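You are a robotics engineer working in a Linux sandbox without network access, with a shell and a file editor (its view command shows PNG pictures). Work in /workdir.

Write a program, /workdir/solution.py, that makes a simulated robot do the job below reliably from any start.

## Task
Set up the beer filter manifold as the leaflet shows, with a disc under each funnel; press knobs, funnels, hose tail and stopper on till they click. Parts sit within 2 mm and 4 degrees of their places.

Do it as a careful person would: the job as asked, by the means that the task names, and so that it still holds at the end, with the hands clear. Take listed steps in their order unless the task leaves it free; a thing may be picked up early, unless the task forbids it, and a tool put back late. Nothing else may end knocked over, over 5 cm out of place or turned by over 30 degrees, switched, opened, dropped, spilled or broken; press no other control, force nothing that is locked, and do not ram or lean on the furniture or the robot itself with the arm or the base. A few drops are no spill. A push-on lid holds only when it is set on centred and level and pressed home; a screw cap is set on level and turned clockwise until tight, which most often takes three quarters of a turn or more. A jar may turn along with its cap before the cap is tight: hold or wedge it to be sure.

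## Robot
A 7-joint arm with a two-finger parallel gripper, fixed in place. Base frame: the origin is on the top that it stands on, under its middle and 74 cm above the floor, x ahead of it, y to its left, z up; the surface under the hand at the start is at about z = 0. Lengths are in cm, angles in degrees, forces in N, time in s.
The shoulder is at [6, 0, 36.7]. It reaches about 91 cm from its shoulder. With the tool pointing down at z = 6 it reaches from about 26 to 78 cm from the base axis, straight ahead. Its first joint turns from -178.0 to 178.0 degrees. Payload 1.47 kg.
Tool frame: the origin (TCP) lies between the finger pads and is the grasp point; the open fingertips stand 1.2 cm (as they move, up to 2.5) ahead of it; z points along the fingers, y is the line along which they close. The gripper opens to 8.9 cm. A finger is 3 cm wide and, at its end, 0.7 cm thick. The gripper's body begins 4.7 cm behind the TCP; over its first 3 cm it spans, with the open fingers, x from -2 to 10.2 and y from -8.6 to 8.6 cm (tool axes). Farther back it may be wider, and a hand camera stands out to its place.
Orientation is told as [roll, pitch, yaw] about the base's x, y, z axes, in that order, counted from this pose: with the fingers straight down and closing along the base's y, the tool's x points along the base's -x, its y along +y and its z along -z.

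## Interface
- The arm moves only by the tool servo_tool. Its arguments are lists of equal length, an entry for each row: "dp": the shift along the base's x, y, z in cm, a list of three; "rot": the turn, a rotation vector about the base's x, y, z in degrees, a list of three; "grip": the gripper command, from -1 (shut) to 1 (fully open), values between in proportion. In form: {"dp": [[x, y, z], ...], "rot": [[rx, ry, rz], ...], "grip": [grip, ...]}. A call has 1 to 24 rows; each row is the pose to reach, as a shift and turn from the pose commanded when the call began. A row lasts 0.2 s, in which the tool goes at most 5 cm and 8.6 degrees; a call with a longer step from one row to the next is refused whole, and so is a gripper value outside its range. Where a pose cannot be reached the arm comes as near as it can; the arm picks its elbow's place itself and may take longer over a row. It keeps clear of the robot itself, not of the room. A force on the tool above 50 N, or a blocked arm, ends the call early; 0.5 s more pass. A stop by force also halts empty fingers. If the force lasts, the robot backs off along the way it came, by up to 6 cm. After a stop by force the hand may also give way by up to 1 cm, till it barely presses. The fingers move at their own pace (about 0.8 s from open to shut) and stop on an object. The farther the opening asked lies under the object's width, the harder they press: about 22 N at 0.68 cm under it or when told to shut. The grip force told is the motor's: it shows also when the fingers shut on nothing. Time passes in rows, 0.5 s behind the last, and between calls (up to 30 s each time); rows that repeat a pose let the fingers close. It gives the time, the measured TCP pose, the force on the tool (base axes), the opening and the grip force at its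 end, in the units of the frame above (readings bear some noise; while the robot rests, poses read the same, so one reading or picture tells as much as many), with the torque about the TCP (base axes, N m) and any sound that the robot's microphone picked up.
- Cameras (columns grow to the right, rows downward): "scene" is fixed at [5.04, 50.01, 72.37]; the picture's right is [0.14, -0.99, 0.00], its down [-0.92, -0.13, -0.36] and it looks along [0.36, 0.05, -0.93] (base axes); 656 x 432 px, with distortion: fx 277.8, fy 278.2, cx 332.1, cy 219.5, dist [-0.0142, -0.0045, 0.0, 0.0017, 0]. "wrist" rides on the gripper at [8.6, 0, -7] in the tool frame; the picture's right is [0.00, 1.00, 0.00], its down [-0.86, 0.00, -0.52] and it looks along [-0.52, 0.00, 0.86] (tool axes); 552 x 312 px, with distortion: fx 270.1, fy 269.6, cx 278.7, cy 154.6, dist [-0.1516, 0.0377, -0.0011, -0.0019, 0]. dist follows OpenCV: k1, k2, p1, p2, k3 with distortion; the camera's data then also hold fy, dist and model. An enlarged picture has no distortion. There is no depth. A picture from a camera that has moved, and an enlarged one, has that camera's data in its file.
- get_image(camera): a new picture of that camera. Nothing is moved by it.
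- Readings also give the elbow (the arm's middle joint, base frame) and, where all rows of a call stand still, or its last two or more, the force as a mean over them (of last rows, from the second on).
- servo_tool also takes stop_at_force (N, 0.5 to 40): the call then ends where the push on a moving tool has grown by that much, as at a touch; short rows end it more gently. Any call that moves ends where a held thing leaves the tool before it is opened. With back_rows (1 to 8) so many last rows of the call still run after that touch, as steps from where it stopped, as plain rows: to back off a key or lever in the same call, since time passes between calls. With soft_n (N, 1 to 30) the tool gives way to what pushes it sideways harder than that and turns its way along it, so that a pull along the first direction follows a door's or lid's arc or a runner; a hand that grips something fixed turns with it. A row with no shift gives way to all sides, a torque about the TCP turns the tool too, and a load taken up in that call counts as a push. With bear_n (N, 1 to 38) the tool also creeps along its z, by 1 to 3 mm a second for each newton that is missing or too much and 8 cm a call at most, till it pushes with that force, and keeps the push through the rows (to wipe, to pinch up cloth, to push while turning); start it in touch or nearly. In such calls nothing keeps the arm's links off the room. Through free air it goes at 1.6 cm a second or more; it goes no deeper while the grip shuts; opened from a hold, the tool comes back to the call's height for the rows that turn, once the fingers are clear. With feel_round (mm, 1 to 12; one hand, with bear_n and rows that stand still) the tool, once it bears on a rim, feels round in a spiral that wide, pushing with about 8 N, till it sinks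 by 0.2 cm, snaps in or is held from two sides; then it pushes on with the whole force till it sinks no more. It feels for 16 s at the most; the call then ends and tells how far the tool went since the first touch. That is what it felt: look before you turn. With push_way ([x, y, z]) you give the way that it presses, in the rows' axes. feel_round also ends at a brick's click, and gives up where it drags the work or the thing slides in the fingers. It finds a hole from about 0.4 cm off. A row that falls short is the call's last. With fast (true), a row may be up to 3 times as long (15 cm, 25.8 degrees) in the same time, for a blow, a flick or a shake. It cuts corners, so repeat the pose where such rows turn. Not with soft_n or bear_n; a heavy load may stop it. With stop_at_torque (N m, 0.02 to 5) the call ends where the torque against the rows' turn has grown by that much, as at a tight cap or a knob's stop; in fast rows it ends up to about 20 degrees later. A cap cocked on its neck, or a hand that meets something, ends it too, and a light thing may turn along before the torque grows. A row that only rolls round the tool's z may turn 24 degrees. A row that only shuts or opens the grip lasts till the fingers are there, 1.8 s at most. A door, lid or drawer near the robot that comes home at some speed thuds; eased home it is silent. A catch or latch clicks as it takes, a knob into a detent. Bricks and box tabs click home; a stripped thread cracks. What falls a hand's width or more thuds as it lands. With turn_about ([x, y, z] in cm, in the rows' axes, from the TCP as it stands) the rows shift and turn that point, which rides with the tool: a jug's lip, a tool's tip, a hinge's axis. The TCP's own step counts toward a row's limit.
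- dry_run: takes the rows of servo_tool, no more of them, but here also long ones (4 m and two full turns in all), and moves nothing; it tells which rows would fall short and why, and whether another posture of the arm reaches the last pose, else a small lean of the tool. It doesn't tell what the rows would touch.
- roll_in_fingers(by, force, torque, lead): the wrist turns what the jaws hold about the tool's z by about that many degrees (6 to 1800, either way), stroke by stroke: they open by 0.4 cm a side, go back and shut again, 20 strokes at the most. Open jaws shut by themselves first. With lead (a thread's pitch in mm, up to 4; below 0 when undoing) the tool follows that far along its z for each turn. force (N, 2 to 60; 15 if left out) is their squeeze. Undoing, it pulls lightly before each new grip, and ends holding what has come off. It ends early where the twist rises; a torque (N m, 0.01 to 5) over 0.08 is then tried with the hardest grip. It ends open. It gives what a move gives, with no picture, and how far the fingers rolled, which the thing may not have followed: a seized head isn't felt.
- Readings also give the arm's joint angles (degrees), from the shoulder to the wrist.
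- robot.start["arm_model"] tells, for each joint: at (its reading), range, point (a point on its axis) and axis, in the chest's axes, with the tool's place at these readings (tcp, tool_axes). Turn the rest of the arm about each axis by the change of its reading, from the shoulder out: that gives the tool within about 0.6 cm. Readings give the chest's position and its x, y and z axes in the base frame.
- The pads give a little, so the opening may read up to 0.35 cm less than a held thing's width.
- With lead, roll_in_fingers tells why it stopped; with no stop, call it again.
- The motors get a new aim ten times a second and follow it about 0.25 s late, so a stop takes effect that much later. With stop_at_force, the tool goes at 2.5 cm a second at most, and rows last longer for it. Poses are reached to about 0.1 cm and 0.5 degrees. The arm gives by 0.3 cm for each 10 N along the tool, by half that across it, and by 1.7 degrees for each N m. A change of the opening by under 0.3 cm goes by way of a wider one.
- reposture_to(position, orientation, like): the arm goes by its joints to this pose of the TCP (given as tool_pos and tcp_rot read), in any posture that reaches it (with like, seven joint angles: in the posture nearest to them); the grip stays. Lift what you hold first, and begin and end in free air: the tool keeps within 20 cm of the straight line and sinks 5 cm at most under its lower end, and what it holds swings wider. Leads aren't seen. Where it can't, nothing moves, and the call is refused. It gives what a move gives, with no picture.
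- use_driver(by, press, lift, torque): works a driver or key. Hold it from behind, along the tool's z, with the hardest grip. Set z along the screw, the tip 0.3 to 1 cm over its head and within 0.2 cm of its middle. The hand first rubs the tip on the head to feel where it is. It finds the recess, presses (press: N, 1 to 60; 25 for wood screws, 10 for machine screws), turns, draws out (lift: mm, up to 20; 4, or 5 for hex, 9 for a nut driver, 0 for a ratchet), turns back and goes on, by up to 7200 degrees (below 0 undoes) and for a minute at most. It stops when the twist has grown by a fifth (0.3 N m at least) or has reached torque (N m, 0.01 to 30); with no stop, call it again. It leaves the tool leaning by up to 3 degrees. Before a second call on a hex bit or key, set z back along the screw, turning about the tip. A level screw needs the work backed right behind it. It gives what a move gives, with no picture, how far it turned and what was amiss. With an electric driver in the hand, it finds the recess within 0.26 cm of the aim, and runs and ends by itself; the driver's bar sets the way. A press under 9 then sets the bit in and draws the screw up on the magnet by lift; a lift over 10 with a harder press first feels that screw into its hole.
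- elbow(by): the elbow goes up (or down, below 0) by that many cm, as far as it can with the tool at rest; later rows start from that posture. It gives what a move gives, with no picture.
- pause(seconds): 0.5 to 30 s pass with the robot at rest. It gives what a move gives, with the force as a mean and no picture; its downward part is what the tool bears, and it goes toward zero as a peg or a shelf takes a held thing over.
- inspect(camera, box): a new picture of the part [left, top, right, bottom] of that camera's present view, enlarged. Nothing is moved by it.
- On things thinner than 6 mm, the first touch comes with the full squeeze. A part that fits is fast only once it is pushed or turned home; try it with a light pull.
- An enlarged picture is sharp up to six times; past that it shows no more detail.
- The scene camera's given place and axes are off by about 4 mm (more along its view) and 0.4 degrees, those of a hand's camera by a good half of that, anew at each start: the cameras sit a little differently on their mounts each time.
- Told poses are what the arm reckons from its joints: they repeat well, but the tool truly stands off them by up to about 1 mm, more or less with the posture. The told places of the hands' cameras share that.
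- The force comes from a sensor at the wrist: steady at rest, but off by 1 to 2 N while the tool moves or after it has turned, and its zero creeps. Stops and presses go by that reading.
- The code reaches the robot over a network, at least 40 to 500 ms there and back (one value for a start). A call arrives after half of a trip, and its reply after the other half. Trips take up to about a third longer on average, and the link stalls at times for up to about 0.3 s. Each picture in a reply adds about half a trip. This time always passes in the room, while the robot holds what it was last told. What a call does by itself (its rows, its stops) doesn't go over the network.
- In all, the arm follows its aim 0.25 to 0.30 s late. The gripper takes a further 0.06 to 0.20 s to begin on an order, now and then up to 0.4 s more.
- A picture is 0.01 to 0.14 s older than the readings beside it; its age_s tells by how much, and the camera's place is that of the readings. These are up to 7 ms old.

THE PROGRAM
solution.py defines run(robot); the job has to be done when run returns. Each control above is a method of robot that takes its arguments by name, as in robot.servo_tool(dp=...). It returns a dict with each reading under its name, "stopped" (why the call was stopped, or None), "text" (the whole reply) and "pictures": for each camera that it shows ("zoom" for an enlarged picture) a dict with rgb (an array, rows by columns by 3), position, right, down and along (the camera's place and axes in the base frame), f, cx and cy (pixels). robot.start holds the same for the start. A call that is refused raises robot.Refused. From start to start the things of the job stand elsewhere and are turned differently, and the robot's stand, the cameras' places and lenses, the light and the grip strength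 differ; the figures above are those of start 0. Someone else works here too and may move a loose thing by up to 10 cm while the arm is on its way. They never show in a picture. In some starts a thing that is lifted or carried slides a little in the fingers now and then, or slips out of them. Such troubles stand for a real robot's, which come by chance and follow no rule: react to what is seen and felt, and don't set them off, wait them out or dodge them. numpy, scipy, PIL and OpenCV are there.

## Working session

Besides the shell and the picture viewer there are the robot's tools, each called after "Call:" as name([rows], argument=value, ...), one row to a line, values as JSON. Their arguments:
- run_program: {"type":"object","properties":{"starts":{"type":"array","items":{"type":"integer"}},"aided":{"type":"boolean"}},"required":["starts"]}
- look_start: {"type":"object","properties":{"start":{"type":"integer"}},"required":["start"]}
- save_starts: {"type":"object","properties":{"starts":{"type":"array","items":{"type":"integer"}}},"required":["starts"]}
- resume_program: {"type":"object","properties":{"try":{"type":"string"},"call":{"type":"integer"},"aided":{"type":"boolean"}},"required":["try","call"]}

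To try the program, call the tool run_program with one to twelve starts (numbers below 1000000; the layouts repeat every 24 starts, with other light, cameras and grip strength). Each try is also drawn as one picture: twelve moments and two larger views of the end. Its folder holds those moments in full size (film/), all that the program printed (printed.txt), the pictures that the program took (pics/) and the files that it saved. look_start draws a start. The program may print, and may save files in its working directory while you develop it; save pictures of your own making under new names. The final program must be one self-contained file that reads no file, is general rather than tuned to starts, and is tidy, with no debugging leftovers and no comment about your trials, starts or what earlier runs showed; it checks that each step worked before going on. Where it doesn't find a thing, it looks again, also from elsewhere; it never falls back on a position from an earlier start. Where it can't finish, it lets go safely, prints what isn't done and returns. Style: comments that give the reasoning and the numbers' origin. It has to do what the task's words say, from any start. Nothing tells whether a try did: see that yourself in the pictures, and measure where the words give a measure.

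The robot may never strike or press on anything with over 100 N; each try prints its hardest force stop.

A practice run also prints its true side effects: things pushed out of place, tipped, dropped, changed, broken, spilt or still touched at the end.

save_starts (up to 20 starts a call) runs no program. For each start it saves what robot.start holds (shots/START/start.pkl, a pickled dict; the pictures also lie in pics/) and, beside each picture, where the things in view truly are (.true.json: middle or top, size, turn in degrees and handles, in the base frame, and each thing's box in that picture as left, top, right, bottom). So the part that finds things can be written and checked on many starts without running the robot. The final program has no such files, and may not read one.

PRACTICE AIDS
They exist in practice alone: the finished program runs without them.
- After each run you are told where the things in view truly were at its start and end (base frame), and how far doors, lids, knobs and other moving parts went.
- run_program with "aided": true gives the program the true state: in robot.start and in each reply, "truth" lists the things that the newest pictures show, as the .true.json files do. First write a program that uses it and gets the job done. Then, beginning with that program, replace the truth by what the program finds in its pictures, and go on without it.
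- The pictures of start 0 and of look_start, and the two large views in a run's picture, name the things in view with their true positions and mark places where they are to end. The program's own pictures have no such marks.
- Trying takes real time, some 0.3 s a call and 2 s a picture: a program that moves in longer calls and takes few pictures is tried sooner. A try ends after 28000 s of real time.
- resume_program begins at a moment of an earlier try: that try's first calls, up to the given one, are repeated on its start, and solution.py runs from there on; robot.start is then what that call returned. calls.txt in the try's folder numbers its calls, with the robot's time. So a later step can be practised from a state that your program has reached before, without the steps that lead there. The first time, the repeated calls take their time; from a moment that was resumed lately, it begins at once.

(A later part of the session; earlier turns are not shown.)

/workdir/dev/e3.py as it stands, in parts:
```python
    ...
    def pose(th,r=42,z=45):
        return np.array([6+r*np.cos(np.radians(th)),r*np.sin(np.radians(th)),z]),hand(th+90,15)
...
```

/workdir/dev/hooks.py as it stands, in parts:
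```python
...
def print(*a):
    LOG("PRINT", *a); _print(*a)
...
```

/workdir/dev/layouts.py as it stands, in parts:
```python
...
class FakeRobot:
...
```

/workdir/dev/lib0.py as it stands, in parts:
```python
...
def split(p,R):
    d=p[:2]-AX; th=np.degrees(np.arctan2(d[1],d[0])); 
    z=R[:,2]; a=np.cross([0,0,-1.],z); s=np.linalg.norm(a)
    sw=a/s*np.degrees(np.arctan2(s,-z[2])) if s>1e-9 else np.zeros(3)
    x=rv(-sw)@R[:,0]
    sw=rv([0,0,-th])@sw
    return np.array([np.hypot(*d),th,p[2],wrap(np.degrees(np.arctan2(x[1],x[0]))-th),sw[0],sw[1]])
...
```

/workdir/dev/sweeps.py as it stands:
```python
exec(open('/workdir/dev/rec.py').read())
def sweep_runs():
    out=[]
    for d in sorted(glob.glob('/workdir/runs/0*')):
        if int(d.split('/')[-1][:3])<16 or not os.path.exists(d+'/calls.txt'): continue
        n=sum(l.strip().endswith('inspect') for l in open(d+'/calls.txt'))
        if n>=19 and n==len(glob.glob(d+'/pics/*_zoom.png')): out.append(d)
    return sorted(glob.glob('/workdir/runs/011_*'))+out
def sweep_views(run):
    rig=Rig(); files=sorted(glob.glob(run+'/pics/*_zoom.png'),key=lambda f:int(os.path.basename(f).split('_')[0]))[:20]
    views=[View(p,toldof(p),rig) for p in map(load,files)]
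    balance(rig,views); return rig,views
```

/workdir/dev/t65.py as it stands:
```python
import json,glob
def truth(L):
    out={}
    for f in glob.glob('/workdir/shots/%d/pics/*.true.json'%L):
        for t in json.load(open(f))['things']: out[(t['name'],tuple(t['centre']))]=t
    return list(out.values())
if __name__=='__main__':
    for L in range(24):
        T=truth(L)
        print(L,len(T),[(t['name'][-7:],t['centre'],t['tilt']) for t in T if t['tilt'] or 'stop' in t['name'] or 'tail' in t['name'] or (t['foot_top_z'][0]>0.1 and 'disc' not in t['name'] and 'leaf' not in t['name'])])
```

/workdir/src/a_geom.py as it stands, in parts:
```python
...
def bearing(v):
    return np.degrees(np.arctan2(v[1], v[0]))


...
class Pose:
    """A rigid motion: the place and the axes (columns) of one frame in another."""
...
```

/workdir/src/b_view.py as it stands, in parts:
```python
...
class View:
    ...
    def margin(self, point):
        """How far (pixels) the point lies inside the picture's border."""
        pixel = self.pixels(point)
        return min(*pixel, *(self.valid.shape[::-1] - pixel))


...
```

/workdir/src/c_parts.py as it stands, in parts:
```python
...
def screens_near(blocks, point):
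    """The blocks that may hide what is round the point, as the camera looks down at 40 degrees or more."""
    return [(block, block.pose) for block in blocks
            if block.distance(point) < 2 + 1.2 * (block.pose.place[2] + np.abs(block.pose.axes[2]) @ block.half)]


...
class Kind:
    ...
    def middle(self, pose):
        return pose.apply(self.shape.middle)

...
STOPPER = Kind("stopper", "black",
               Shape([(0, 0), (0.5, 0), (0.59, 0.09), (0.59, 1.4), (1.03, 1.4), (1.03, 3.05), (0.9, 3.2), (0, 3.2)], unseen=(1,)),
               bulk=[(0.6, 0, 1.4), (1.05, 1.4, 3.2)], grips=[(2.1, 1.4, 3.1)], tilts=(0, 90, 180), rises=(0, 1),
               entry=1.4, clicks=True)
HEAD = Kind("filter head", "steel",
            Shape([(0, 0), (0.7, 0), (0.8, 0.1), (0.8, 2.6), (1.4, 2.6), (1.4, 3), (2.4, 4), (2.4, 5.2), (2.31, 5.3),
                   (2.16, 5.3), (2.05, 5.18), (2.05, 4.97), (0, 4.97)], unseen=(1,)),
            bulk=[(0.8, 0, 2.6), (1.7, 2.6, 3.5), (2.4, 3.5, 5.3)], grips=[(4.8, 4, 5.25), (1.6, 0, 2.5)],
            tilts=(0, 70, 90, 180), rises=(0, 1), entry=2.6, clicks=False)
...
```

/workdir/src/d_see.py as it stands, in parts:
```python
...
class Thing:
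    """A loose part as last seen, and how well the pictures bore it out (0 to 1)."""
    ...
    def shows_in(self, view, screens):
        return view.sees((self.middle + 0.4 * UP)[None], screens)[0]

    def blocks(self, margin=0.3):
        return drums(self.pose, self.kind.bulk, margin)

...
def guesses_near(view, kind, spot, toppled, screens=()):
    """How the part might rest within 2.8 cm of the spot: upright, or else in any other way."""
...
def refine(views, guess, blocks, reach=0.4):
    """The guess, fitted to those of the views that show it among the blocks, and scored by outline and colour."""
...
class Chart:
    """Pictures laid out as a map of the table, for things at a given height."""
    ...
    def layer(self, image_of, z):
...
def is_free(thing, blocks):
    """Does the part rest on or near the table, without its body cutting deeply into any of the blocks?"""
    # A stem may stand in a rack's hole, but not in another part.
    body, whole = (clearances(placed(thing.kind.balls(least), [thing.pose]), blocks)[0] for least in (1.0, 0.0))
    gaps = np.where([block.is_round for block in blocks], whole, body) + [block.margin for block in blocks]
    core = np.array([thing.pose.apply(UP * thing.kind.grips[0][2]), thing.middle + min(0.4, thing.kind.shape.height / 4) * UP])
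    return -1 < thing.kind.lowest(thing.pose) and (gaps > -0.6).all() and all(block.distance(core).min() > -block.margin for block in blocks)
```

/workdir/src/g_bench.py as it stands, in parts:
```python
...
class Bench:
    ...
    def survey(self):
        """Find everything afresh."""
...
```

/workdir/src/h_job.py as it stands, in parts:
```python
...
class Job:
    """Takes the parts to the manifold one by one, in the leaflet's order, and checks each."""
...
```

```bash
cd /workdir && cat src/c_parts.py
```

```text
class Block:
    """An obstacle: a box, or a cylinder round its own z, and the margin that its doubtful place asks for."""

    def __init__(self, pose, half, margin, is_round=False):
        self.pose, self.half, self.margin, self.is_round = pose, np.array(half, float), margin, is_round

    def distance(self, points):
        out = np.abs(self.pose.local(points))
        if self.is_round:
            out = np.stack([np.hypot(out[..., 0], out[..., 1]), out[..., 2]], -1) - self.half[1:]
        else:
            out = out - self.half
        return np.linalg.norm(np.maximum(out, 0), axis=-1) + np.minimum(out.max(-1), 0) - self.margin

    def hides(self, points, eye):
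        """Which of the points (own frame) does the block hide from the eye?"""
        ways = eye - points + 1e-9
        enter, leave = np.sort([(-self.half - points) / ways, (self.half - points) / ways], axis=0)
        if self.is_round:
            flat = (ways[:, :2] ** 2).sum(1)
            nearest = -(points * ways)[:, :2].sum(1) / flat
            chord = np.sqrt(np.maximum(nearest ** 2 + (self.half[0] ** 2 - (points[:, :2] ** 2).sum(1)) / flat, 0))
            enter[:, 0], leave[:, 0] = nearest - chord, nearest + chord
        return np.minimum(leave.min(1), 1) > np.maximum(enter.max(1), 0)


def screens_near(blocks, point):
    """The blocks that may hide what is round the point, as the camera looks down at 40 degrees or more."""
    return [(block, block.pose) for block in blocks
            if block.distance(point) < 2 + 1.2 * (block.pose.place[2] + np.abs(block.pose.axes[2]) @ block.half)]


def box(pose, low, high, margin):
    low, high = np.array(low, float), np.array(high, float)
    return Block(pose @ Pose((low + high) / 2), (high - low) / 2, margin)


def drums(pose, sizes, margin):
    """Cylinders round the pose's z, each given by radius, lower end and upper end."""
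    return [Block(pose @ Pose((0, 0, (low + high) / 2)), (r, r, (high - low) / 2), margin, True) for r, low, high in sizes]


def placed(balls, poses):
    """The balls at each of the poses: an array of poses by balls by 4."""
    places, axes = np.array([p.place for p in poses]), np.array([p.axes for p in poses])
    centres = balls[:, :3] @ axes.transpose(0, 2, 1) + places[:, None]
    return np.concatenate([centres, np.broadcast_to(balls[:, 3:], centres.shape[:2] + (1,))], -1)


def clearances(balls, blocks):
    """The least gap between each set of balls and each block: an array of sets by blocks."""
    low, high = (balls[..., :3] - balls[..., 3:]).min((0, 1)), (balls[..., :3] + balls[..., 3:]).max((0, 1))
    gaps = np.full((len(balls), len(blocks)), 99.0)
    for i, block in enumerate(blocks):
        if np.linalg.norm(block.pose.place - np.clip(block.pose.place, low, high)) < np.linalg.norm(block.half) + 5:
            gaps[:, i] = (block.distance(balls[..., :3]) - balls[..., 3]).min(1)
    return gaps


class Kind:
    """A sort of part.

    bulk: cylinders that enclose it (radius, from, to). grips: the stretches that the pads can hold
    (width, from, to), the best first. tilts: the angles of its axis at which it can be left on a table
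    (a lid that is left at 65 settles upright).
    rises: the heights at which it may stand upright, on the table, in its rack or on its pedestal.
    entry: how far it goes into or over its seat.
    """

    def __init__(self, name, colour, shape, bulk, grips, tilts, rises, entry, clicks):
        self.name, self.colour, self.shape, self.bulk, self.grips = name, colour, shape, bulk, grips
        self.tilts, self.rises, self.entry, self.clicks = tilts, rises, entry, clicks

    def resting(self, spot, tilt, heading=0.0):
        """Its pose on the table with its middle over the spot and its top leaning toward the heading."""
        axes = turn([0, 0, heading]) @ turn([0, tilt, 0])
        pose = Pose(np.array([spot[0], spot[1], 0.0]) - axes @ self.shape.middle * [1, 1, 0], axes)
        return pose.shifted(-UP * self.lowest(pose))

    def lowest(self, pose):
        r, z = self.shape.section.T
        return pose.place[2] + (z * pose.axis[2] - r * np.hypot(*pose.axis[:2])).min()

    def middle(self, pose):
        return pose.apply(self.shape.middle)

    def balls(self, least=0.0):
        """Balls (x, y, z, radius) that stand for it, or for what is wider than that radius, in clearance tests."""
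        return np.array([[*level(a)[:2] * (r - 0.3), z, 0.3] for r, low, high in self.bulk if r > least
                         for z in np.linspace(low + 0.3, high - 0.3, int((high - low) / 2) + 2) for a in range(0, 360, 45)])


# All sections are in cm, measured from close pictures of the parts from several sides.
KNOB = Kind("valve knob", "green",
            Shape([(0, 1.1), (0.41, 1.1), (0.41, 0.12), (0.53, 0), (1.2, 0), (1.21, 1.87), (1.08, 2), (0, 2)], unseen=(1,), inner=0.6),
            bulk=[(1.2, 0, 2)], grips=[(2.4, 0, 1.9)], tilts=(0, 90, 180), rises=(0,), entry=1.1, clicks=True)
TAIL = Kind("hose tail", "red",
            Shape([(0, 0), (0.5, 0), (0.59, 0.09), (0.59, 1.4), (1.04, 1.4), (1.04, 2.8), (0.56, 2.8), (0.46, 3.5),
                   (0.57, 3.5), (0.46, 4.2), (0.57, 4.2), (0.46, 4.9), (0, 4.9)], unseen=(1, 7, 9)),
            bulk=[(0.6, 0, 4.9), (1.05, 1.4, 2.8)], grips=[(2.1, 1.4, 2.8), (1.15, 2.9, 4.9), (1.2, 0, 1.3)],
            tilts=(0, 90), rises=(0, 1), entry=1.4, clicks=True)
STOPPER = Kind("stopper", "black",
               Shape([(0, 0), (0.5, 0), (0.59, 0.09), (0.59, 1.4), (1.03, 1.4), (1.03, 3.05), (0.9, 3.2), (0, 3.2)], unseen=(1,)),
               bulk=[(0.6, 0, 1.4), (1.05, 1.4, 3.2)], grips=[(2.1, 1.4, 3.1)], tilts=(0, 90, 180), rises=(0, 1),
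               entry=1.4, clicks=True)
HEAD = Kind("filter head", "steel",
            Shape([(0, 0), (0.7, 0), (0.8, 0.1), (0.8, 2.6), (1.4, 2.6), (1.4, 3), (2.4, 4), (2.4, 5.2), (2.31, 5.3),
                   (2.16, 5.3), (2.05, 5.18), (2.05, 4.97), (0, 4.97)], unseen=(1,)),
            bulk=[(0.8, 0, 2.6), (1.7, 2.6, 3.5), (2.4, 3.5, 5.3)], grips=[(4.8, 4, 5.25), (1.6, 0, 2.5)],
            tilts=(0, 70, 90, 180), rises=(0, 1), entry=2.6, clicks=False)
DISC = Kind("disc", "ivory", Shape([(0, 0), (1.98, 0), (1.98, 0.56), (0, 0.6)], inner=1),
            bulk=[(2, 0, 0.6)], grips=[(4.0, 0, 0.6)], tilts=(0,), rises=(1.8, 0), entry=0.3, clicks=False)
FUNNEL = Kind("funnel", "amber",
              Shape([(2.45, 0), (2.89, 0), (2.89, 1.4), (2.47, 1.4), (2.82, 6.8), (2.48, 6.8), (2.15, 1.4), (1.85, 1.4),
                     (1.85, 1), (2.45, 1)], unseen=(6, 7, 8, 9)),
              bulk=[(2.9, 0, 1.4), (2.8, 1.4, 6.8)], grips=[(5.6, 4.8, 6.8)], tilts=(0, 90, 180), rises=(0,), entry=0.8, clicks=True)
LID = Kind("lid", "blue",
           Shape([(0, 0), (2.29, 0), (2.4, 0.68), (2.9, 0.68), (2.9, 0.9), (2.8, 1), (0.8, 1), (0.8, 2.6), (0.6, 2.8), (0, 2.8)]),
           bulk=[(2.4, 0, 0.7), (2.9, 0.7, 1), (0.8, 1, 2.8)], grips=[(1.6, 1, 2.7), (5.8, 0.65, 1)], tilts=(0, 65, 141, 180), rises=(0,),
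           entry=0.7, clicks=False)
KINDS = (KNOB, TAIL, STOPPER, HEAD, DISC, FUNNEL, LID)  # the order of the leaflet's steps

# The manifold's own round fittings, with heights over the table.
SOCKET = Shape([(0, 5.5), (1.4, 5.5), (1.4, 8.2), (1, 8.2), (0.84, 8), (0.84, 5.7), (0, 5.7)], unseen=(1, 5))
PORT = Shape([(0, 5.1), (1.15, 5.1), (1.15, 6.4), (0.78, 6.4), (0.63, 6.24), (0.63, 5.3), (0, 5.3)], unseen=(1, 5))
VALVE = Shape([(0, 2.1), (1.15, 2.1), (1.15, 4.7), (1.05, 4.8), (0.4, 4.8), (0.4, 5.78), (0.28, 5.9), (0, 5.9)])
PIPE = 1.5  # the radius of the pipe that joins them


class Station:
    """A fitting of the manifold, the parts that it takes (kind, height of the foot), and how many are on."""

    def __init__(self, name, fitting, x, y, takes):
        self.name, self.fitting, self.spot, self.takes, self.filled = name, fitting, np.array([x, y, 0.0]), takes, 0

    def wants(self):
        return self.takes[self.filled][0] if self.filled < len(self.takes) else None

    def seat(self, manifold, layer=None):
        return manifold @ Pose(self.spot + UP * self.takes[self.filled if layer is None else layer][1])

    def pieces(self, manifold):
        return [(self.fitting, manifold @ Pose(self.spot))] + [
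            (kind.shape, self.seat(manifold, layer)) for layer, (kind, _) in enumerate(self.takes[:self.filled])]

    def blocks(self, manifold):
        blocks = drums(manifold @ Pose(self.spot), [(self.fitting.radius, 2, 4.8 if self.fitting is VALVE else self.fitting.height)], 0.05)
        if self.fitting is VALVE:
            blocks += drums(manifold @ Pose(self.spot), [(0.4, 4.8, 5.9)], 0.05)
        for layer, (kind, _) in enumerate(self.takes[:self.filled]):
            blocks += drums(self.seat(manifold, layer), kind.bulk, 0.05)
        return blocks


def manifold_stations():
    """The manifold's frame lies on the table under its middle socket, with x toward the red port."""
    stack = [(HEAD, 5.6), (DISC, 10.58), (FUNNEL, 10.1), (LID, 16.22)]
    columns = (("left", -9.5), ("middle", 0.0), ("right", 9.5))
    return ([Station(f"{name} valve", VALVE, x, -5.2, [(KNOB, 4.8)]) for name, x in columns]
            + [Station("red port", PORT, 15.5, 0, [(TAIL, 5.0)]), Station("black port", PORT, -15.5, 0, [(STOPPER, 5.0)])]
            + [Station(f"{name} socket", SOCKET, x, 0, stack) for name, x in columns])


def manifold_frame_blocks(pose):
    """The pipe, the valves' arms and the two gabled end plates."""
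    blocks = [Block(pose @ Pose((0, 0, 3.7), turn([0, 90, 0])), (PIPE, PIPE, 18), 0.1, True)]
    blocks += [box(pose, (x - 0.7, -5, 2.8), (x + 0.7, 0, 4.4), 0.1) for x in (-9.5, 0, 9.5)]
    for x in (-18.1, 18.1):
        blocks += [box(pose, (x - 0.65, -y, 0), (x + 0.65, y, z), 0.1) for y, z in ((2.8, 6.3), (4.4, 5.2), (6.1, 3.6))]
    return blocks


# The robot's mounting plate on its foot, and its column; then the post on the plate's back corner.
ROBOT_STAND = ([box(Pose(), (-14, -13, 6.8), (13.85, 21.65, 10.2), 0.2)] + drums(Pose(), [(11.2, 0, 6.8)], 0.3)
               + drums(Pose(SHOULDER), [(6.5, 10, 36)], 0.5))
POST = drums(Pose((-10, 17, 0)), [(2.5, 10, 150)], 0.5)

RACKS = ((10.8, 3.6), (5.6, 2.4))  # half the length, and the height, of the heads' rack and of the small one
LEAFLET_SLOPE = np.radians(59.5)


def leaflet_blocks(pose):
    """The leaflet (42 by 35 cm), its prop, and the wall that it stands against."""
    face = pose @ Pose(axes=turn([0, -np.degrees(LEAFLET_SLOPE), 0]))
    return [box(face, (0, -21.1, -2), (35.5, 21.1, 0), 0.8), box(pose, (9, -21.1, 0), (24, 21.1, 15), 0.8),
            box(pose, (3, -21.1, 0), (24, 21.1, 5), 0.8), box(Pose(pose.place), (20, -200, 0), (40, 200, 200), 1.0)]
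```

```bash
cd /workdir && cat dev/t69.py; echo ------; cat dev/t79.py; echo ------; cat dev/hooks.py; ls runs | tail -20; grep -n "" runs/054_start98/log.txt | head -30 | cut -c1-260
```

```text
exec(open('/workdir/dev/layouts.py').read()); sys.argv.append('x')
exec(open('/workdir/dev/t65.py').read().split("if __name__")[0])
for L in eval(sys.argv[1]):
    t0=time.time(); b=job_for(L,fresh=True).bench; bad=[]
    for t in truth(L):
        k=[k for k in KINDS if k.name.split()[-1] in t['name'].split()[-1]]
        if k and not any(x.kind is k[0] and np.linalg.norm(x.middle-t['centre'])<(1.4 if t['tilt'] else 0.7) for x in b.loose): bad.append((t['name'],t['centre']))
    odd=['%s%s t%d %.2f'%(t.kind.name[-4:],t.middle.round(1).tolist(),t.tilt,t.score) for t in b.loose if t.score<0.62 or t.tilt>4 or t.kind is STOPPER or (t.kind is not DISC and abs(t.kind.lowest(t.pose))>0.1)]
    print(L,'%.0fs'%(time.time()-t0),len(b.loose),'MISSED %s'%bad if bad else '',odd,flush=True)
------
exec(open('/workdir/dev/layouts.py').read())
run=sys.argv[1]; job=state(run,80); b=job.bench; _,V=sweep_views(run)
for v in V: v.rig=job.arm.rig; v.tints={}
print([ (r.pose.place.round(1),r.half) for r in b.racks])
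b.loose=[t for t in b.loose if t.kind not in (HEAD,STOPPER)]; known=b.blocks(); ch=Chart(V)
true=Thing(HEAD,Pose(eval(sys.argv[2])),1)
r=refine(V,true,known); print('refined',r.middle.round(2),r.score,is_free(r,known))
signs=4*ch.layer(curved_edges,HEAD.shape.middle[2]+0.25+1); near=np.linalg.norm(ch.GRID[...,:2]-true.middle[:2],axis=2)<2; print('signs',signs[near].max())
ims=[]
for v in V:
    if true.shows_in(v,[]):
        g=guesses_near(v,HEAD,np.round(true.middle/4)*4*[1,1,0],False,screens_near(known,true.middle))
        print(round(v.margin(true.middle)),round(match([v],[(HEAD.shape,r.pose)],screens_near(known,true.middle)),2),round(colour_match(v,HEAD,r.pose),2),[(x.middle.round(1).tolist(),round(x.score,2),is_free(x,known)) for x in g])
        im=marked(v,[(HEAD.shape,r.pose)],screens_near(known,true.middle)); c=v.pixels(r.middle).astype(int); im=np.pad(im,((100,100),(100,100),(0,0))); ims.append(cv2.resize(im[c[1]+55:c[1]+145,c[0]+20:c[0]+180],(552,312),interpolation=cv2.INTER_CUBIC))
print([(t.middle.round(1),round(t.score,2)) for t in find_parts(ch,HEAD,3,b.table,known,b.racks)])
grid_sheet(ims,3,k=0.8)
------


# ---------------------------------------------------------------- development hooks (not part of the final file)
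import time as _time, traceback as _tb, pickle as _pk, os as _os
_log = open("log.txt", "w"); _T0 = _time.time(); _S = {"t": 0, "n": 0}; _print = print
def LOG(*a):
    _log.write("[%4.0f %4.0fs #%d] " % (_time.time() - _T0, _S["t"], _S["n"]) + " ".join(str(np.round(x, 2).tolist()) if isinstance(x, (np.ndarray, float, np.floating)) else str(x) for x in a) + "\n"); _log.flush()
def print(*a):
    LOG("PRINT", *a); _print(*a)
def _wrap(cls, name):
    def deco(f):
        old = getattr(cls, name)
        setattr(cls, name, lambda self, *a, **k: f(old, self, *a, **k))
    return deco
_VIEWS = []
def _mark(view, pieces, name, screens=()):
    im = np.ascontiguousarray(np.clip(view.picture["rgb"][..., ::-1] * 1.3, 0, 255).astype(np.uint8))
    for p in Outline(view, pieces, screens).pixels: cv2.circle(im, tuple((p * 16).astype(int).tolist()), 14, (0, 255, 0), -1, cv2.LINE_AA, 4)
    cv2.imwrite("m%03d_%s.jpg" % (_S["n"], name.replace(" ", "")), im)
@_wrap(Arm, "note")
def _(old, self, r):
    _S["t"] = r.get("t", _S["t"]); _S["n"] += _S.get("on", 0); _S["on"] = 1
    heard = re.findall(r"heard:.*", r["text"])
    if heard and heard != ["heard: snap"]: LOG("   ", heard)
    if r.get("stopped") and "as much as was asked" not in r["stopped"]: LOG("    STOPPED", r["stopped"], r.get("tool_pos"), r.get("contact_force"), r.get("finger_gap"))
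    if "would fall short" in r["text"]: LOG("    DRY", r["text"][:400])
    _S["truth"] = r.get("truth") or _S.get("truth")
    return old(self, r)
@_wrap(Arm, "enlarged")
def _(old, self, c):
    v = old(self, c); _VIEWS[:] = [v]; return v
@_wrap(Bench, "survey")
def _(old, self):
    LOG("survey"); old(self)
    LOG("  manifold", self.manifold.place, bearing(self.manifold.axes[:, 0]), "rig", self.arm.rig.error.place, turn_vector(self.arm.rig.error.axes), "racks", len(self.fixtures))
    LOG("  found", " ".join("%s%s:%.2f%s" % (t.kind.name[-4:], t.pose.place.round(1).tolist(), t.score, "t%d" % t.tilt if t.tilt > 3 else "") for t in self.loose))
@_wrap(Bench, "look_round")
def _(old, self, p):
    before = list(self.loose); old(self, p)
    LOG("look_round", p, "gone", [(t.kind.name, t.middle.round(1).tolist()) for t in before if t not in self.loose], "new", [(t.kind.name, t.middle.round(1).tolist(), round(t.tilt), round(t.score, 2)) for t in self.loose if t not in before])
@_wrap(Bench, "close_look")
def _(old, self, t):
    r = old(self, t)
    LOG("  look", *(["none"] if r is None else [r.score, "d", r.middle - t.middle, "tilt", r.tilt, "low", r.kind.lowest(r.pose), "along%", _S["along"]]))
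    _mark(_VIEWS[0], [(t.kind.shape, (r or t).pose)], "look" + t.kind.name[-4:]); return r
@_wrap(Bench, "locate")
def _(old, self, st, v):
    a = self.manifold; r = old(self, st, v); held = [(self.arm.load.kind.shape, self.arm.held())] if self.arm.load else []
    LOG("  seat", r, match([v], st.pieces(self.manifold), held), "d", (self.manifold.place - a.place)[:2]); _mark(v, st.pieces(self.manifold), "seat", held); return r
@_wrap(Job, "plan")
def _(old, self, t):
    r = old(self, t); g = r.grasp; tip = g.tool.apply([0, 0, fingertip(g.width)])
    LOG("PLAN", t.kind.name, t.pose.place, "t%d" % t.tilt, "->", r.station.name if r.station else r.goal.place, "a%.0f w%.1f" % (angle(g.tool.axis, -UP) * np.sign(g.tool.axis[0]), g.width), "tip", tip[[0, 2]], "gaps", r.pick.gap, r.place.gap); return r
@_wrap(Job, "take")
def _(old, self, trip):
    e = self.arm.tool.place - trip.pick.tool.place; old(self, trip); LOG("  took err", e, "gap", self.arm.gap, "F", self.arm.force)
@_wrap(Job, "measure_load")
def _(old, self):
    k, a = self.arm.load.kind, self.arm.held(); old(self); b = self.arm.held(); ax = self.arm.tool.axes
    LOG("  load", match([_VIEWS[0].reduced(a.place, 40)], [(k.shape, b)]), "d", (k.middle(b) - k.middle(a)) @ ax, "turn", swing(a.axis, b.axis) @ ax); _mark(_VIEWS[0], [(k.shape, b)], "load" + k.name[-4:])
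@_wrap(Job, "insert")
def _(old, self, seat, *a, **k):
    r = old(self, seat, *a, **k); LOG("  insert", r, (self.arm.held().place - seat.place) @ self.arm.tool.axes, "F", self.arm.force @ self.arm.tool.axes, self.arm.sounds); return r
@_wrap(Job, "press")
def _(old, self, *a):
    r = old(self, *a); LOG("  PRESSED", self.arm.sounds); return r
@_wrap(Bench, "on_station")
def _(old, self, st, layer, views):
    t, ok = old(self, st, layer, views); kind, mid, v = t.kind, t.kind.middle(st.seat(self.manifold, layer)), views[0]
    what = "check" if _tb.extract_stack()[-3].name != "is_ready" else "free" if layer == st.filled else "below"
    LOG("  " + what, kind.name, ok, t.score, "dz", t.middle[2] - mid[2], "off", apart(v.at_height(v.pixels(t.middle), mid[2]), mid), "tilt", t.tilt, "views", len(views))
    if what != "free": _mark(v, [(kind.shape, t.pose)], what + kind.name[-4:], st.pieces(self.manifold)[:layer + 1])
    return t, ok
@_wrap(Job, "square_up")
def _(old, self, *a):
    r = old(self, *a); LOG("  SQUARED"); return r
@_wrap(Arm, "feel_round")
def _(old, self, f):
    a = self.held().place; old(self, f); LOG("  FEEL", (self.held().place - a) @ self.tool.axes)
@_wrap(Arm, "run")
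def _(old, self, control, *a, **k):
    t = self.tool; r = old(self, control, *a, **k)
    if control == "pause" and np.linalg.norm(t.place - self.tool.place) > 0.3: LOG("    settled", self.tool.place - t.place)
    return r
@_wrap(Bench, "is_unmoved")
def _(old, self, st):
    r = old(self, st); pieces = [p for o in self.stations if apart(o.spot, st.spot) < 12 for p in o.pieces(self.manifold)]; held = self.arm.load_pieces()
    off = [match(_VIEWS, [(s, p.shifted(d * level(a))) for s, p in pieces], held) for d in (0.3, 1, 3) for a in (0, 90, 180, 270)]
    LOG("  unmoved", r, match(_VIEWS, pieces, held), "if moved", np.array(off).reshape(3, 4).max(1)); return r
@_wrap(Bench, "realign")
def _(old, self, st):
    a = self.manifold; old(self, st); b = self.manifold
    if a is not b: LOG("  realigned", match(_VIEWS, [(s, b @ p) for s, p in self.pieces()], self.arm.load_pieces()), "d", (b.apply(st) - a.apply(st))[:2], wrap(bearing(b.axes[:, 0]) - bearing(a.axes[:, 0])))
@_wrap(Job, "shove")
def _(old, self, shift):
    a = self.bench.manifold; r = old(self, shift); b = self.bench.manifold; LOG("SHOVE", r, shift, "moved", b.place - a.place, wrap(bearing(b.axes[:, 0]) - bearing(a.axes[:, 0]))); return r
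@_wrap(Planner, "carry")
def _(old, self, lane, goal, joints, blocks):
    t, n = _S["t"], _S["n"]; r = old(self, lane, goal, joints, blocks)
    LOG("  carry", r, "len", np.linalg.norm(np.diff(lane, axis=0), axis=1).sum(), "of", apart(lane[0], lane[-1]), "s", _S["t"] - t, "calls", _S["n"] - n, "dj", np.abs(self.arm.joints - joints).max()); return r
_grounded = grounded
def grounded(thing, eye, within):
    r = _grounded(thing, eye, within); ray = thing.middle - eye; _S["along"] = 100 * ((thing.middle - r.middle) @ ray) / (ray @ ray); return r
def _consts():
    g = globals(); c = {n: v for n, v in g.items() if isinstance(v, (Kind, Shape, Block)) or (isinstance(v, type) and v.__module__ == __name__)}
    c.update({"shape" + k.name: k.shape for k in KINDS}); c.update({"stand%d" % i: b for i, b in enumerate(ROBOT_STAND)}); return c
def _dump(job):
    ids = {id(v): n for n, v in _consts().items()}; ids[id(job.arm.robot)] = "robot"
    class P(_pk.Pickler):
        def persistent_id(self, o): return ids.get(id(o))
        def reducer_override(self, o): return (object.__new__, (type(o),), o.__dict__) if type(o).__module__ == __name__ and not isinstance(o, type) else NotImplemented
    with open("state%03d.pkl" % _S["n"], "wb") as f: P(f).dump(job)
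def _restore(robot, path):
    c = _consts(); c["robot"] = robot
    class U(_pk.Unpickler):
        def persistent_load(self, n): return c[n]
    job = U(open(path, "rb")).load(); _S["n"], _S["on"] = int(path[-7:-4]), 0; job.arm.note(robot.start); return job
@_wrap(Job, "step")
def _(old, self, *a):
    _dump(self); return old(self, *a)
_run = run
def run(robot):
    if "wrist" not in robot.start["pictures"]: robot.start["pictures"]["wrist"] = robot.get_image(camera="wrist")["pictures"]["wrist"]
    try: globals().get("experiment", _run)(robot)
    except Exception: LOG(_tb.format_exc()); raise
    LOG("END")
def TRUTH(arm, near):
    arm.note(arm.robot.get_image(camera="scene")); t = min(_S["truth"], key=lambda t: apart(t["centre"], near)); return t["name"], t["centre"], t.get("tilt"), t.get("yaw")
050_start46
051_start46
052_start36
052_start37
052_start38
052_start39
052_start43
052_start44
053_start45
053_start47
053_start64
053_start65
053_start66
053_start70
054_start100
054_start101
054_start96
054_start97
054_start98
054_start99
1:[   1    1s #1] survey
2:[ 285  109s #72]   manifold [29.72, 14.87, -0.0] -78.46 rig [0.08, 0.1, -0.28] [-0.11, -0.09, 0.17] racks 7
3:[ 285  109s #72]   found nnel[28.8, 62.9, 0.0]:0.92 nnel[10.5, 46.8, 0.0]:0.92 nnel[23.6, 51.6, 0.0]:0.91 lid[51.1, 40.9, 0.0]:0.95 lid[44.8, 31.6, 0.0]:0.95 lid[6.3, 28.3, 0.0]:0.94 disc[32.9, -26.4, 1.8]:0.99 disc[32.1, -10.4, 1.8]:0.99 disc[32.5, -18.4, 1
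4:[ 285  109s #72] PLAN valve knob [35.58, 46.2, 0.0] t0 -> left valve a0 w2.4 tip [0.0, 0.25] gaps 3.97 0.84
5:[ 290  114s #76]   seat True 0.7 d [0.01, -0.0]
6:[ 294  120s #81]   look 0.88 d [0.21, -0.03, 0.0] tilt 0.0 low 0.0 along% -0.05
7:[ 297  124s #84]   look 0.81 d [-0.01, 0.01, 0.0] tilt 0.0 low -0.0 along% -0.2
8:[ 305  134s #91]   took err [-0.01, 0.03, -0.05] gap 2.35 F [-0.3, 0.4, 0.0]
9:[ 314  141s #94]   carry True len 30.04 of 26.47 s 7.5 calls 3 dj 9.3
10:[ 315  141s #95]   unmoved True 0.66 if moved [0.2, -0.02, 0.06]
11:[ 315  141s #96]   load 0.85 d [0.09, 0.03, 0.03] turn [-0.01, -0.03, -0.0]
12:[ 321  146s #99]   insert True [-0.01, 0.02, -0.02] F [-0.3, 0.45, -0.8] ['snap']
13:[ 324  150s #102]   check valve knob True 0.86 dz 0.02 off 0.06 tilt 0.26 views 1
14:[ 324  150s #102] PLAN valve knob [44.14, 44.09, 0.0] t0 -> middle valve a0 w2.4 tip [0.0, 0.25] gaps 2.82 0.78
15:[ 327  153s #106]   seat True 0.71 d [-0.05, -0.02]
16:[ 331  159s #111]   look 0.87 d [0.32, -0.03, 0.0] tilt 0.0 low 0.0 along% 0.04
17:[ 335  163s #114]   look 0.83 d [-0.03, 0.01, 0.0] tilt 0.0 low 0.0 along% -0.09
18:[ 345  173s #121]   took err [0.02, -0.02, -0.01] gap 2.35 F [0.2, -0.2, -0.1]
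19:[ 355  181s #124]   carry True len 42.6 of 36.25 s 8.2 calls 3 dj 1.1
20:[ 355  181s #125]   unmoved True 0.74 if moved [0.22, 0.01, 0.06]
21:[ 356  181s #126]   load 0.86 d [0.01, 0.03, -0.06] turn [0.06, -0.14, 0.0]
22:[ 363  188s #130]   insert True [0.04, 0.01, -0.04] F [-0.46, -1.17, 2.0] ['snap']
23:[ 366  191s #133]   check valve knob True 0.87 dz -0.01 off 0.04 tilt 0.24 views 1
24:[ 370  191s #133] PLAN valve knob [2.86, 56.23, 0.0] t0 -> right valve a-6 w2.4 tip [-0.06, 0.4] gaps 4.73 0.84
25:[ 375  197s #137]   seat True 0.78 d [0.03, -0.02]
26:[ 382  204s #142]   look 0.8 d [0.22, 0.1, 0.0] tilt 0.0 low 0.0 along% -0.07
27:[ 387  208s #145]   look none
28:[ 389  210s #146] PRINT Looking again, as the valve knob is not where it was.
29:[ 400  222s #155] look_round [3.08, 56.32, 1.0] gone [] new [('valve knob', [12.1, 59.6, 1.0], 0, np.float64(0.92))]
30:[ 403  222s #155] PLAN valve knob [12.1, 59.57, 0.0] t0 -> right valve a-6 w2.4 tip [-0.06, 0.4] gaps 4.39 0.86
```

```bash
cd /workdir && sed -n 3p runs/054_start98/log.txt | cut -c250-1200; grep -nE "PRINT|look_round|survey|PLAN filter" runs/054_start98/log.txt | cut -c1-260; cat dev/layouts.py; cat dev/t65.py | head -60; cat src/b_view.py | sed -n 1,90p
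```

```text
 -18.4, 1.8]:0.99 knob[44.1, 44.1, 0.0]:0.89 knob[35.6, 46.2, 0.0]:0.88 knob[2.9, 56.2, 0.0]:0.84 tail[41.4, -8.8, 0.0]:0.82 head[44.5, 5.5, 0.0]:0.75 head[13.0, -29.9, 0.0]:0.72 head[48.4, 3.0, 4.5]:0.38t179 pper[50.0, -14.6, 1.0]:0.88
1:[   1    1s #1] survey
28:[ 389  210s #146] PRINT Looking again, as the valve knob is not where it was.
29:[ 400  222s #155] look_round [3.08, 56.32, 1.0] gone [] new [('valve knob', [12.1, 59.6, 1.0], 0, np.float64(0.92))]
55:[ 517  329s #232] PRINT Looking again, as the stopper lies otherwise than it seemed.
66:[ 574  381s #268] PLAN filter head [44.51, 5.49, 0.0] t0 -> left socket a0 w4.8 tip [0.0, 3.48] gaps 2.47 2.48
77:[ 630  428s #301] PLAN filter head [13.02, -29.94, 0.0] t0 -> middle socket a0 w4.8 tip [0.0, 3.48] gaps 4.32 2.66
88:[ 709  479s #333] PLAN filter head [48.39, 3.03, 4.49] t179 -> [43.83, -39.79, 0.89] a135 w1.6 tip [-0.32, 1.78] gaps 3.12 23.69
90:[ 725  501s #338] PRINT Looking again, as the filter head is not where it was.
91:[ 750  513s #348] look_round [48.39, 3.03, 1.84] gone [] new [('filter head', [44.8, -12.2, 2.6], 0, np.float64(0.39))]
92:[ 751  513s #348] PLAN filter head [44.78, -12.17, 0.0] t0 -> right socket a0 w4.8 tip [0.0, 3.48] gaps 0.81 2.49
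96:[ 768  534s #356] PRINT Looking again, as the filter head is not where it was.
97:[ 797  549s #366] look_round [44.78, -12.17, 2.65] gone [] new [('filter head', [34.4, -25.3, 2.6], 0, np.float64(0.43))]
98:[ 797  549s #366] PLAN filter head [34.44, -25.33, 0.0] t0 -> right socket a0 w4.8 tip [0.0, 3.48] gaps 0.89 2.49
102:[ 819  573s #375] PRINT Looking again, as the filter head is not where it was.
103:[ 842  588s #385] look_round [34.44, -25.33, 2.65] gone [] new [('filter head', [22.8, -19.7, 3.6], 0, np.float64(0.66))]
104:[ 842  588s #385] PLAN filter head [22.78, -19.73, 1.0] t0 -> right socket a0 w4.8 tip [0.0, 3.48] gaps 0.79 2.49
"""offline Job for each layout, from a recorded sweep (cached)"""
exec(open('/workdir/dev/sweeps.py').read())
import time,warnings; warnings.simplefilter('ignore')
RUN={int(r.split('start')[1])%24:r for r in sorted(glob.glob('/workdir/runs/03[678]_start*'))}
class FakeRobot:
    start=pickle.load(open('/workdir/shots/0/start.pkl','rb'))
def job_for(layout,fresh=False):
    job=Job(FakeRobot()); b=job.bench; f='/workdir/dev/cache/L%d.pkl'%layout; os.makedirs('/workdir/dev/cache',exist_ok=True)
    if fresh or not os.path.exists(f):
        rig,V=sweep_views(RUN[layout]); job.arm.rig=rig; b.sweep=lambda:V; b.views_of=lambda *a,**k:[]; b.survey(); del b.sweep,b.views_of
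        blk=lambda x:(x.pose.place,x.pose.axes,x.half,x.margin,x.is_round)
        pickle.dump(((b.manifold.place,b.manifold.axes),blk(b.table),[blk(x) for x in b.fixtures+b.racks],[(KINDS.index(t.kind),t.pose.place,t.pose.axes,t.score) for t in b.loose]),open(f,'wb'))
    m,t,fx,ls=pickle.load(open(f,'rb')); mk=lambda x:Block(Pose(x[0],x[1]),*x[2:])
    b.manifold,b.table,b.fixtures=Pose(*m),mk(t),[mk(x) for x in fx]; b.loose=[Thing(KINDS[k],Pose(p,a),s) for k,p,a,s in ls]; job.lost=False; b.home=b.manifold
    return job
def lean_of(g): return round(angle(g.tool.axis,-UP)*np.sign(g.tool.axis[0]))
import json,glob
def truth(L):
    out={}
    for f in glob.glob('/workdir/shots/%d/pics/*.true.json'%L):
        for t in json.load(open(f))['things']: out[(t['name'],tuple(t['centre']))]=t
    return list(out.values())
if __name__=='__main__':
    for L in range(24):
        T=truth(L)
        print(L,len(T),[(t['name'][-7:],t['centre'],t['tilt']) for t in T if t['tilt'] or 'stop' in t['name'] or 'tail' in t['name'] or (t['foot_top_z'][0]>0.1 and 'disc' not in t['name'] and 'leaf' not in t['name'])])
# Hue, its spread, and the least and most saturation, read from pictures balanced on the table.
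COLOURS = {"green": (128, 30, 0.25, 1), "red": (2, 14, 0.4, 1), "blue": (217, 20, 0.35, 1), "amber": (33, 12, 0.22, 0.7),
           "ivory": (40, 30, 0.07, 0.22), "shaded ivory": (40, 30, 0.07, 0.22),
           "pale": (50, 50, 0.035, 0.11), "steel": (0, 180, 0, 0.1), "black": (0, 180, 0, 0.3)}


class Rig:
    """What is learnt about the hand's camera: how it truly sits against its told place, and its colour cast."""

    def __init__(self):
        self.error, self.cast = Pose(), np.ones(3, np.float32)


class View:
    """An enlarged (and so undistorted) picture, with its camera's told pose and its edge field."""

    def __init__(self, picture, told, rig, screens=()):
        self.picture, self.told, self.rig, self.screens, self.tints = picture, told, rig, list(screens), {}
        self.f, self.centre, rgb = picture["f"], np.array([picture["cx"], picture["cy"]]), np.ascontiguousarray(picture["rgb"])
        # A picture is pure black where it reaches beyond what the camera sees.
        self.valid = cv2.dilate(255 * (rgb.max(2) > 0).astype(np.uint8), np.ones((3, 3), np.uint8))
        self.valid = cv2.erode(self.valid, np.ones((11, 11), np.uint8), borderValue=0)
        self.rgb = cv2.GaussianBlur(rgb.astype(np.float32), (0, 0), 0.9)
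        self.slopes = [cv2.Sobel(self.rgb, cv2.CV_32F, *order, scale=1 / 8) for order in ((1, 0), (0, 1))]
        # Most of a picture is bare table, so the lower slopes measure the grain.
        self.grain = max(np.percentile(np.append(np.linalg.norm(self.slopes[0], axis=2)[self.valid > 0], 0), 35), 0.25)
        self.field = edge_field(*self.slopes, self.grain) * (self.valid > 0)[..., None]

    @property
    def camera(self):
        return self.told @ self.rig.error

    def reduced(self, point, scale):
        """The same view with no more than about that many pixels to the centimetre at the point."""
        factor = max(scale / self.scale(point), 0.08)
        if factor > 0.7:
            return self
        cx, cy = (self.centre + 0.5) * factor - 0.5
        rgb = cv2.resize(self.picture["rgb"], None, fx=factor, fy=factor, interpolation=cv2.INTER_AREA)
        return View(dict(self.picture, rgb=rgb, f=self.f * factor, cx=cx, cy=cy), self.told, self.rig, self.screens)

    def tint(self, colour):
        """1 where the picture has that colour, else 0. The table counts as neutral grey."""
        if colour not in self.tints:
            rgb = cv2.GaussianBlur(self.rgb, (0, 0), 0.8) / self.rig.cast
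            hue, saturation, value = cv2.split(cv2.cvtColor(rgb, cv2.COLOR_RGB2HSV))
            middle, spread, least, most = COLOURS[colour]
            fits = (np.abs(wrap(hue - middle)) <= spread) & (saturation >= least) & (saturation <= most)
            if colour in ("black", "ivory", "pale"):
                small = cv2.resize(np.clip(value, 0, 255).astype(np.uint8), None, fx=1 / 8, fy=1 / 8, interpolation=cv2.INTER_AREA)
                around = cv2.resize(cv2.medianBlur(small, 19), value.shape[::-1])
                fits &= value < 0.75 * around if colour == "black" else value > 1.15 * around
            self.tints[colour] = (fits & (self.valid > 0)).astype(np.float32)
        return self.tints[colour]

    def pixels(self, points):
        seen = self.camera.local(points)
        return seen[..., :2] / np.maximum(seen[..., 2:], 0.1) * self.f + self.centre

    def rays(self, pixels):
        flat = (np.asarray(pixels, float) - self.centre) / self.f
        return np.concatenate([flat, np.ones_like(flat[..., :1])], -1) @ self.camera.axes.T

    def at_height(self, pixels, z):
        rays = self.rays(pixels)
        return self.camera.place + rays * (z - self.camera.place[2]) / np.minimum(rays[..., 2:], -1e-3)

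    def scale(self, point):
        """Pixels to the centimetre at that point."""
        return self.f / max(self.camera.local(point)[2], 1.0)

    def shows(self, points):
        return sample(self.valid, self.pixels(points)) > 200

    def sees(self, points, screens=()):
        seen = self.shows(points)
        seen[seen] = ~is_screened(points[seen], self.camera.place, [*self.screens, *screens])
        return seen

    def margin(self, point):
        """How far (pixels) the point lies inside the picture's border."""
        pixel = self.pixels(point)
        return min(*pixel, *(self.valid.shape[::-1] - pixel))


def is_screened(points, eye, screens):
    """Which of the points does one of the screens ((shape, pose) pairs) hide from the eye?"""
    hidden = np.zeros(len(points), bool)
    for shape, pose in screens:
        if not hidden.all():
```

```bash
cd /workdir && cat dev/sweeps.py; cat > dev/t80.py <<'EOF'
"""replay a run's first survey (pre-calibration rig) and look into the head search"""
exec(open('/workdir/dev/layouts.py').read())
exec(open('/workdir/dev/t65.py').read().split("if __name__")[0])
run=sys.argv[1]; job=Job(FakeRobot()); b=job.bench
rig,V=sweep_views(run); job.arm.rig=rig; b.sweep=lambda:V; b.views_of=lambda *a,**k:[]; b.survey()
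print([(t.kind.name[-4:],t.pose.place.round(1).tolist(),round(t.score,2),round(t.tilt)) for t in b.loose if t.kind in (HEAD,STOPPER)])
print([ (r.pose.place.round(1),r.half,bearing(r.pose.axes[:,0])) for r in b.racks])
b.loose=[t for t in b.loose if t.kind not in (HEAD,STOPPER)]; known=b.blocks(); ch=Chart(V)
true=Thing(HEAD,Pose(eval(sys.argv[2])),1)
r=refine(V,true,known); print('refined',r.middle.round(2),r.score,is_free(r,known))
signs=4*ch.layer(curved_edges,HEAD.shape.middle[2]+0.25+1); near=np.linalg.norm(ch.GRID[...,:2]-true.middle[:2],axis=2)<2; print('signs',signs[near].max())
for v in V:
    if true.shows_in(v,[]):
        g=guesses_near(v,HEAD,np.round(true.middle/4)*4*[1,1,0],False,screens_near(known,true.middle))
        print(round(v.margin(true.middle)),[(x.middle.round(1).tolist(),round(x.score,2),is_free(x,known)) for x in g])
        for x in g:
            r=refine(V,x,known); print('    ->',r.middle.round(2),round(r.score,2),is_free(r,known))
EOF
OMP_NUM_THREADS=1 python dev/t80.py runs/054_start98 "(22.78,-19.73,1.0)"
```

```text
exec(open('/workdir/dev/rec.py').read())
def sweep_runs():
    out=[]
    for d in sorted(glob.glob('/workdir/runs/0*')):
        if int(d.split('/')[-1][:3])<16 or not os.path.exists(d+'/calls.txt'): continue
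        n=sum(l.strip().endswith('inspect') for l in open(d+'/calls.txt'))
        if n>=19 and n==len(glob.glob(d+'/pics/*_zoom.png')): out.append(d)
    return sorted(glob.glob('/workdir/runs/011_*'))+out
def sweep_views(run):
    rig=Rig(); files=sorted(glob.glob(run+'/pics/*_zoom.png'),key=lambda f:int(os.path.basename(f).split('_')[0]))[:20]
    views=[View(p,toldof(p),rig) for p in map(load,files)]
    balance(rig,views); return rig,views
[('head', [44.6, 5.5, 0.0], np.float64(0.75), 0), ('head', [13.1, -30.0, 0.0], np.float64(0.73), 0), ('head', [22.9, -19.6, 1.0], np.float64(0.64), 0), ('pper', [50.1, -14.7, 0.0], np.float64(0.89), 0)]
[(array([ 22.8, -20. ,   1.8]), array([10.8 ,  1.95,  1.8 ]), np.float64(88.0)), (array([ 22.8, -20. ,   0.2]), array([10.8 ,  3.2 ,  0.25]), np.float64(88.0)), (array([ 44. , -16.8,   1.2]), array([5.6 , 1.95, 1.2 ]), np.float64(92.0)), (array([ 44. , -16.8,   0.2]), array([5.6 , 3.2 , 0.25]), np.float64(92.0))]
refined [ 22.94 -19.63   3.33] 0.6382989151903555 True
signs 1.7030451
129 [([22.7, -19.3, 2.6], np.float64(0.7), np.False_), ([22.8, -19.6, 3.6], np.float64(0.7), True)]
    -> [ 22.74 -19.28   2.65] 0.0 False
    -> [ 22.94 -19.63   3.33] 0.64 True
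34 [([23.0, -19.5, 2.6], np.float64(0.65), np.False_), ([23.3, -19.5, 3.6], np.float64(0.65), True)]
    -> [ 22.96 -19.5    2.65] 0.0 False
    -> [ 22.95 -19.62   3.31] 0.65 True
```

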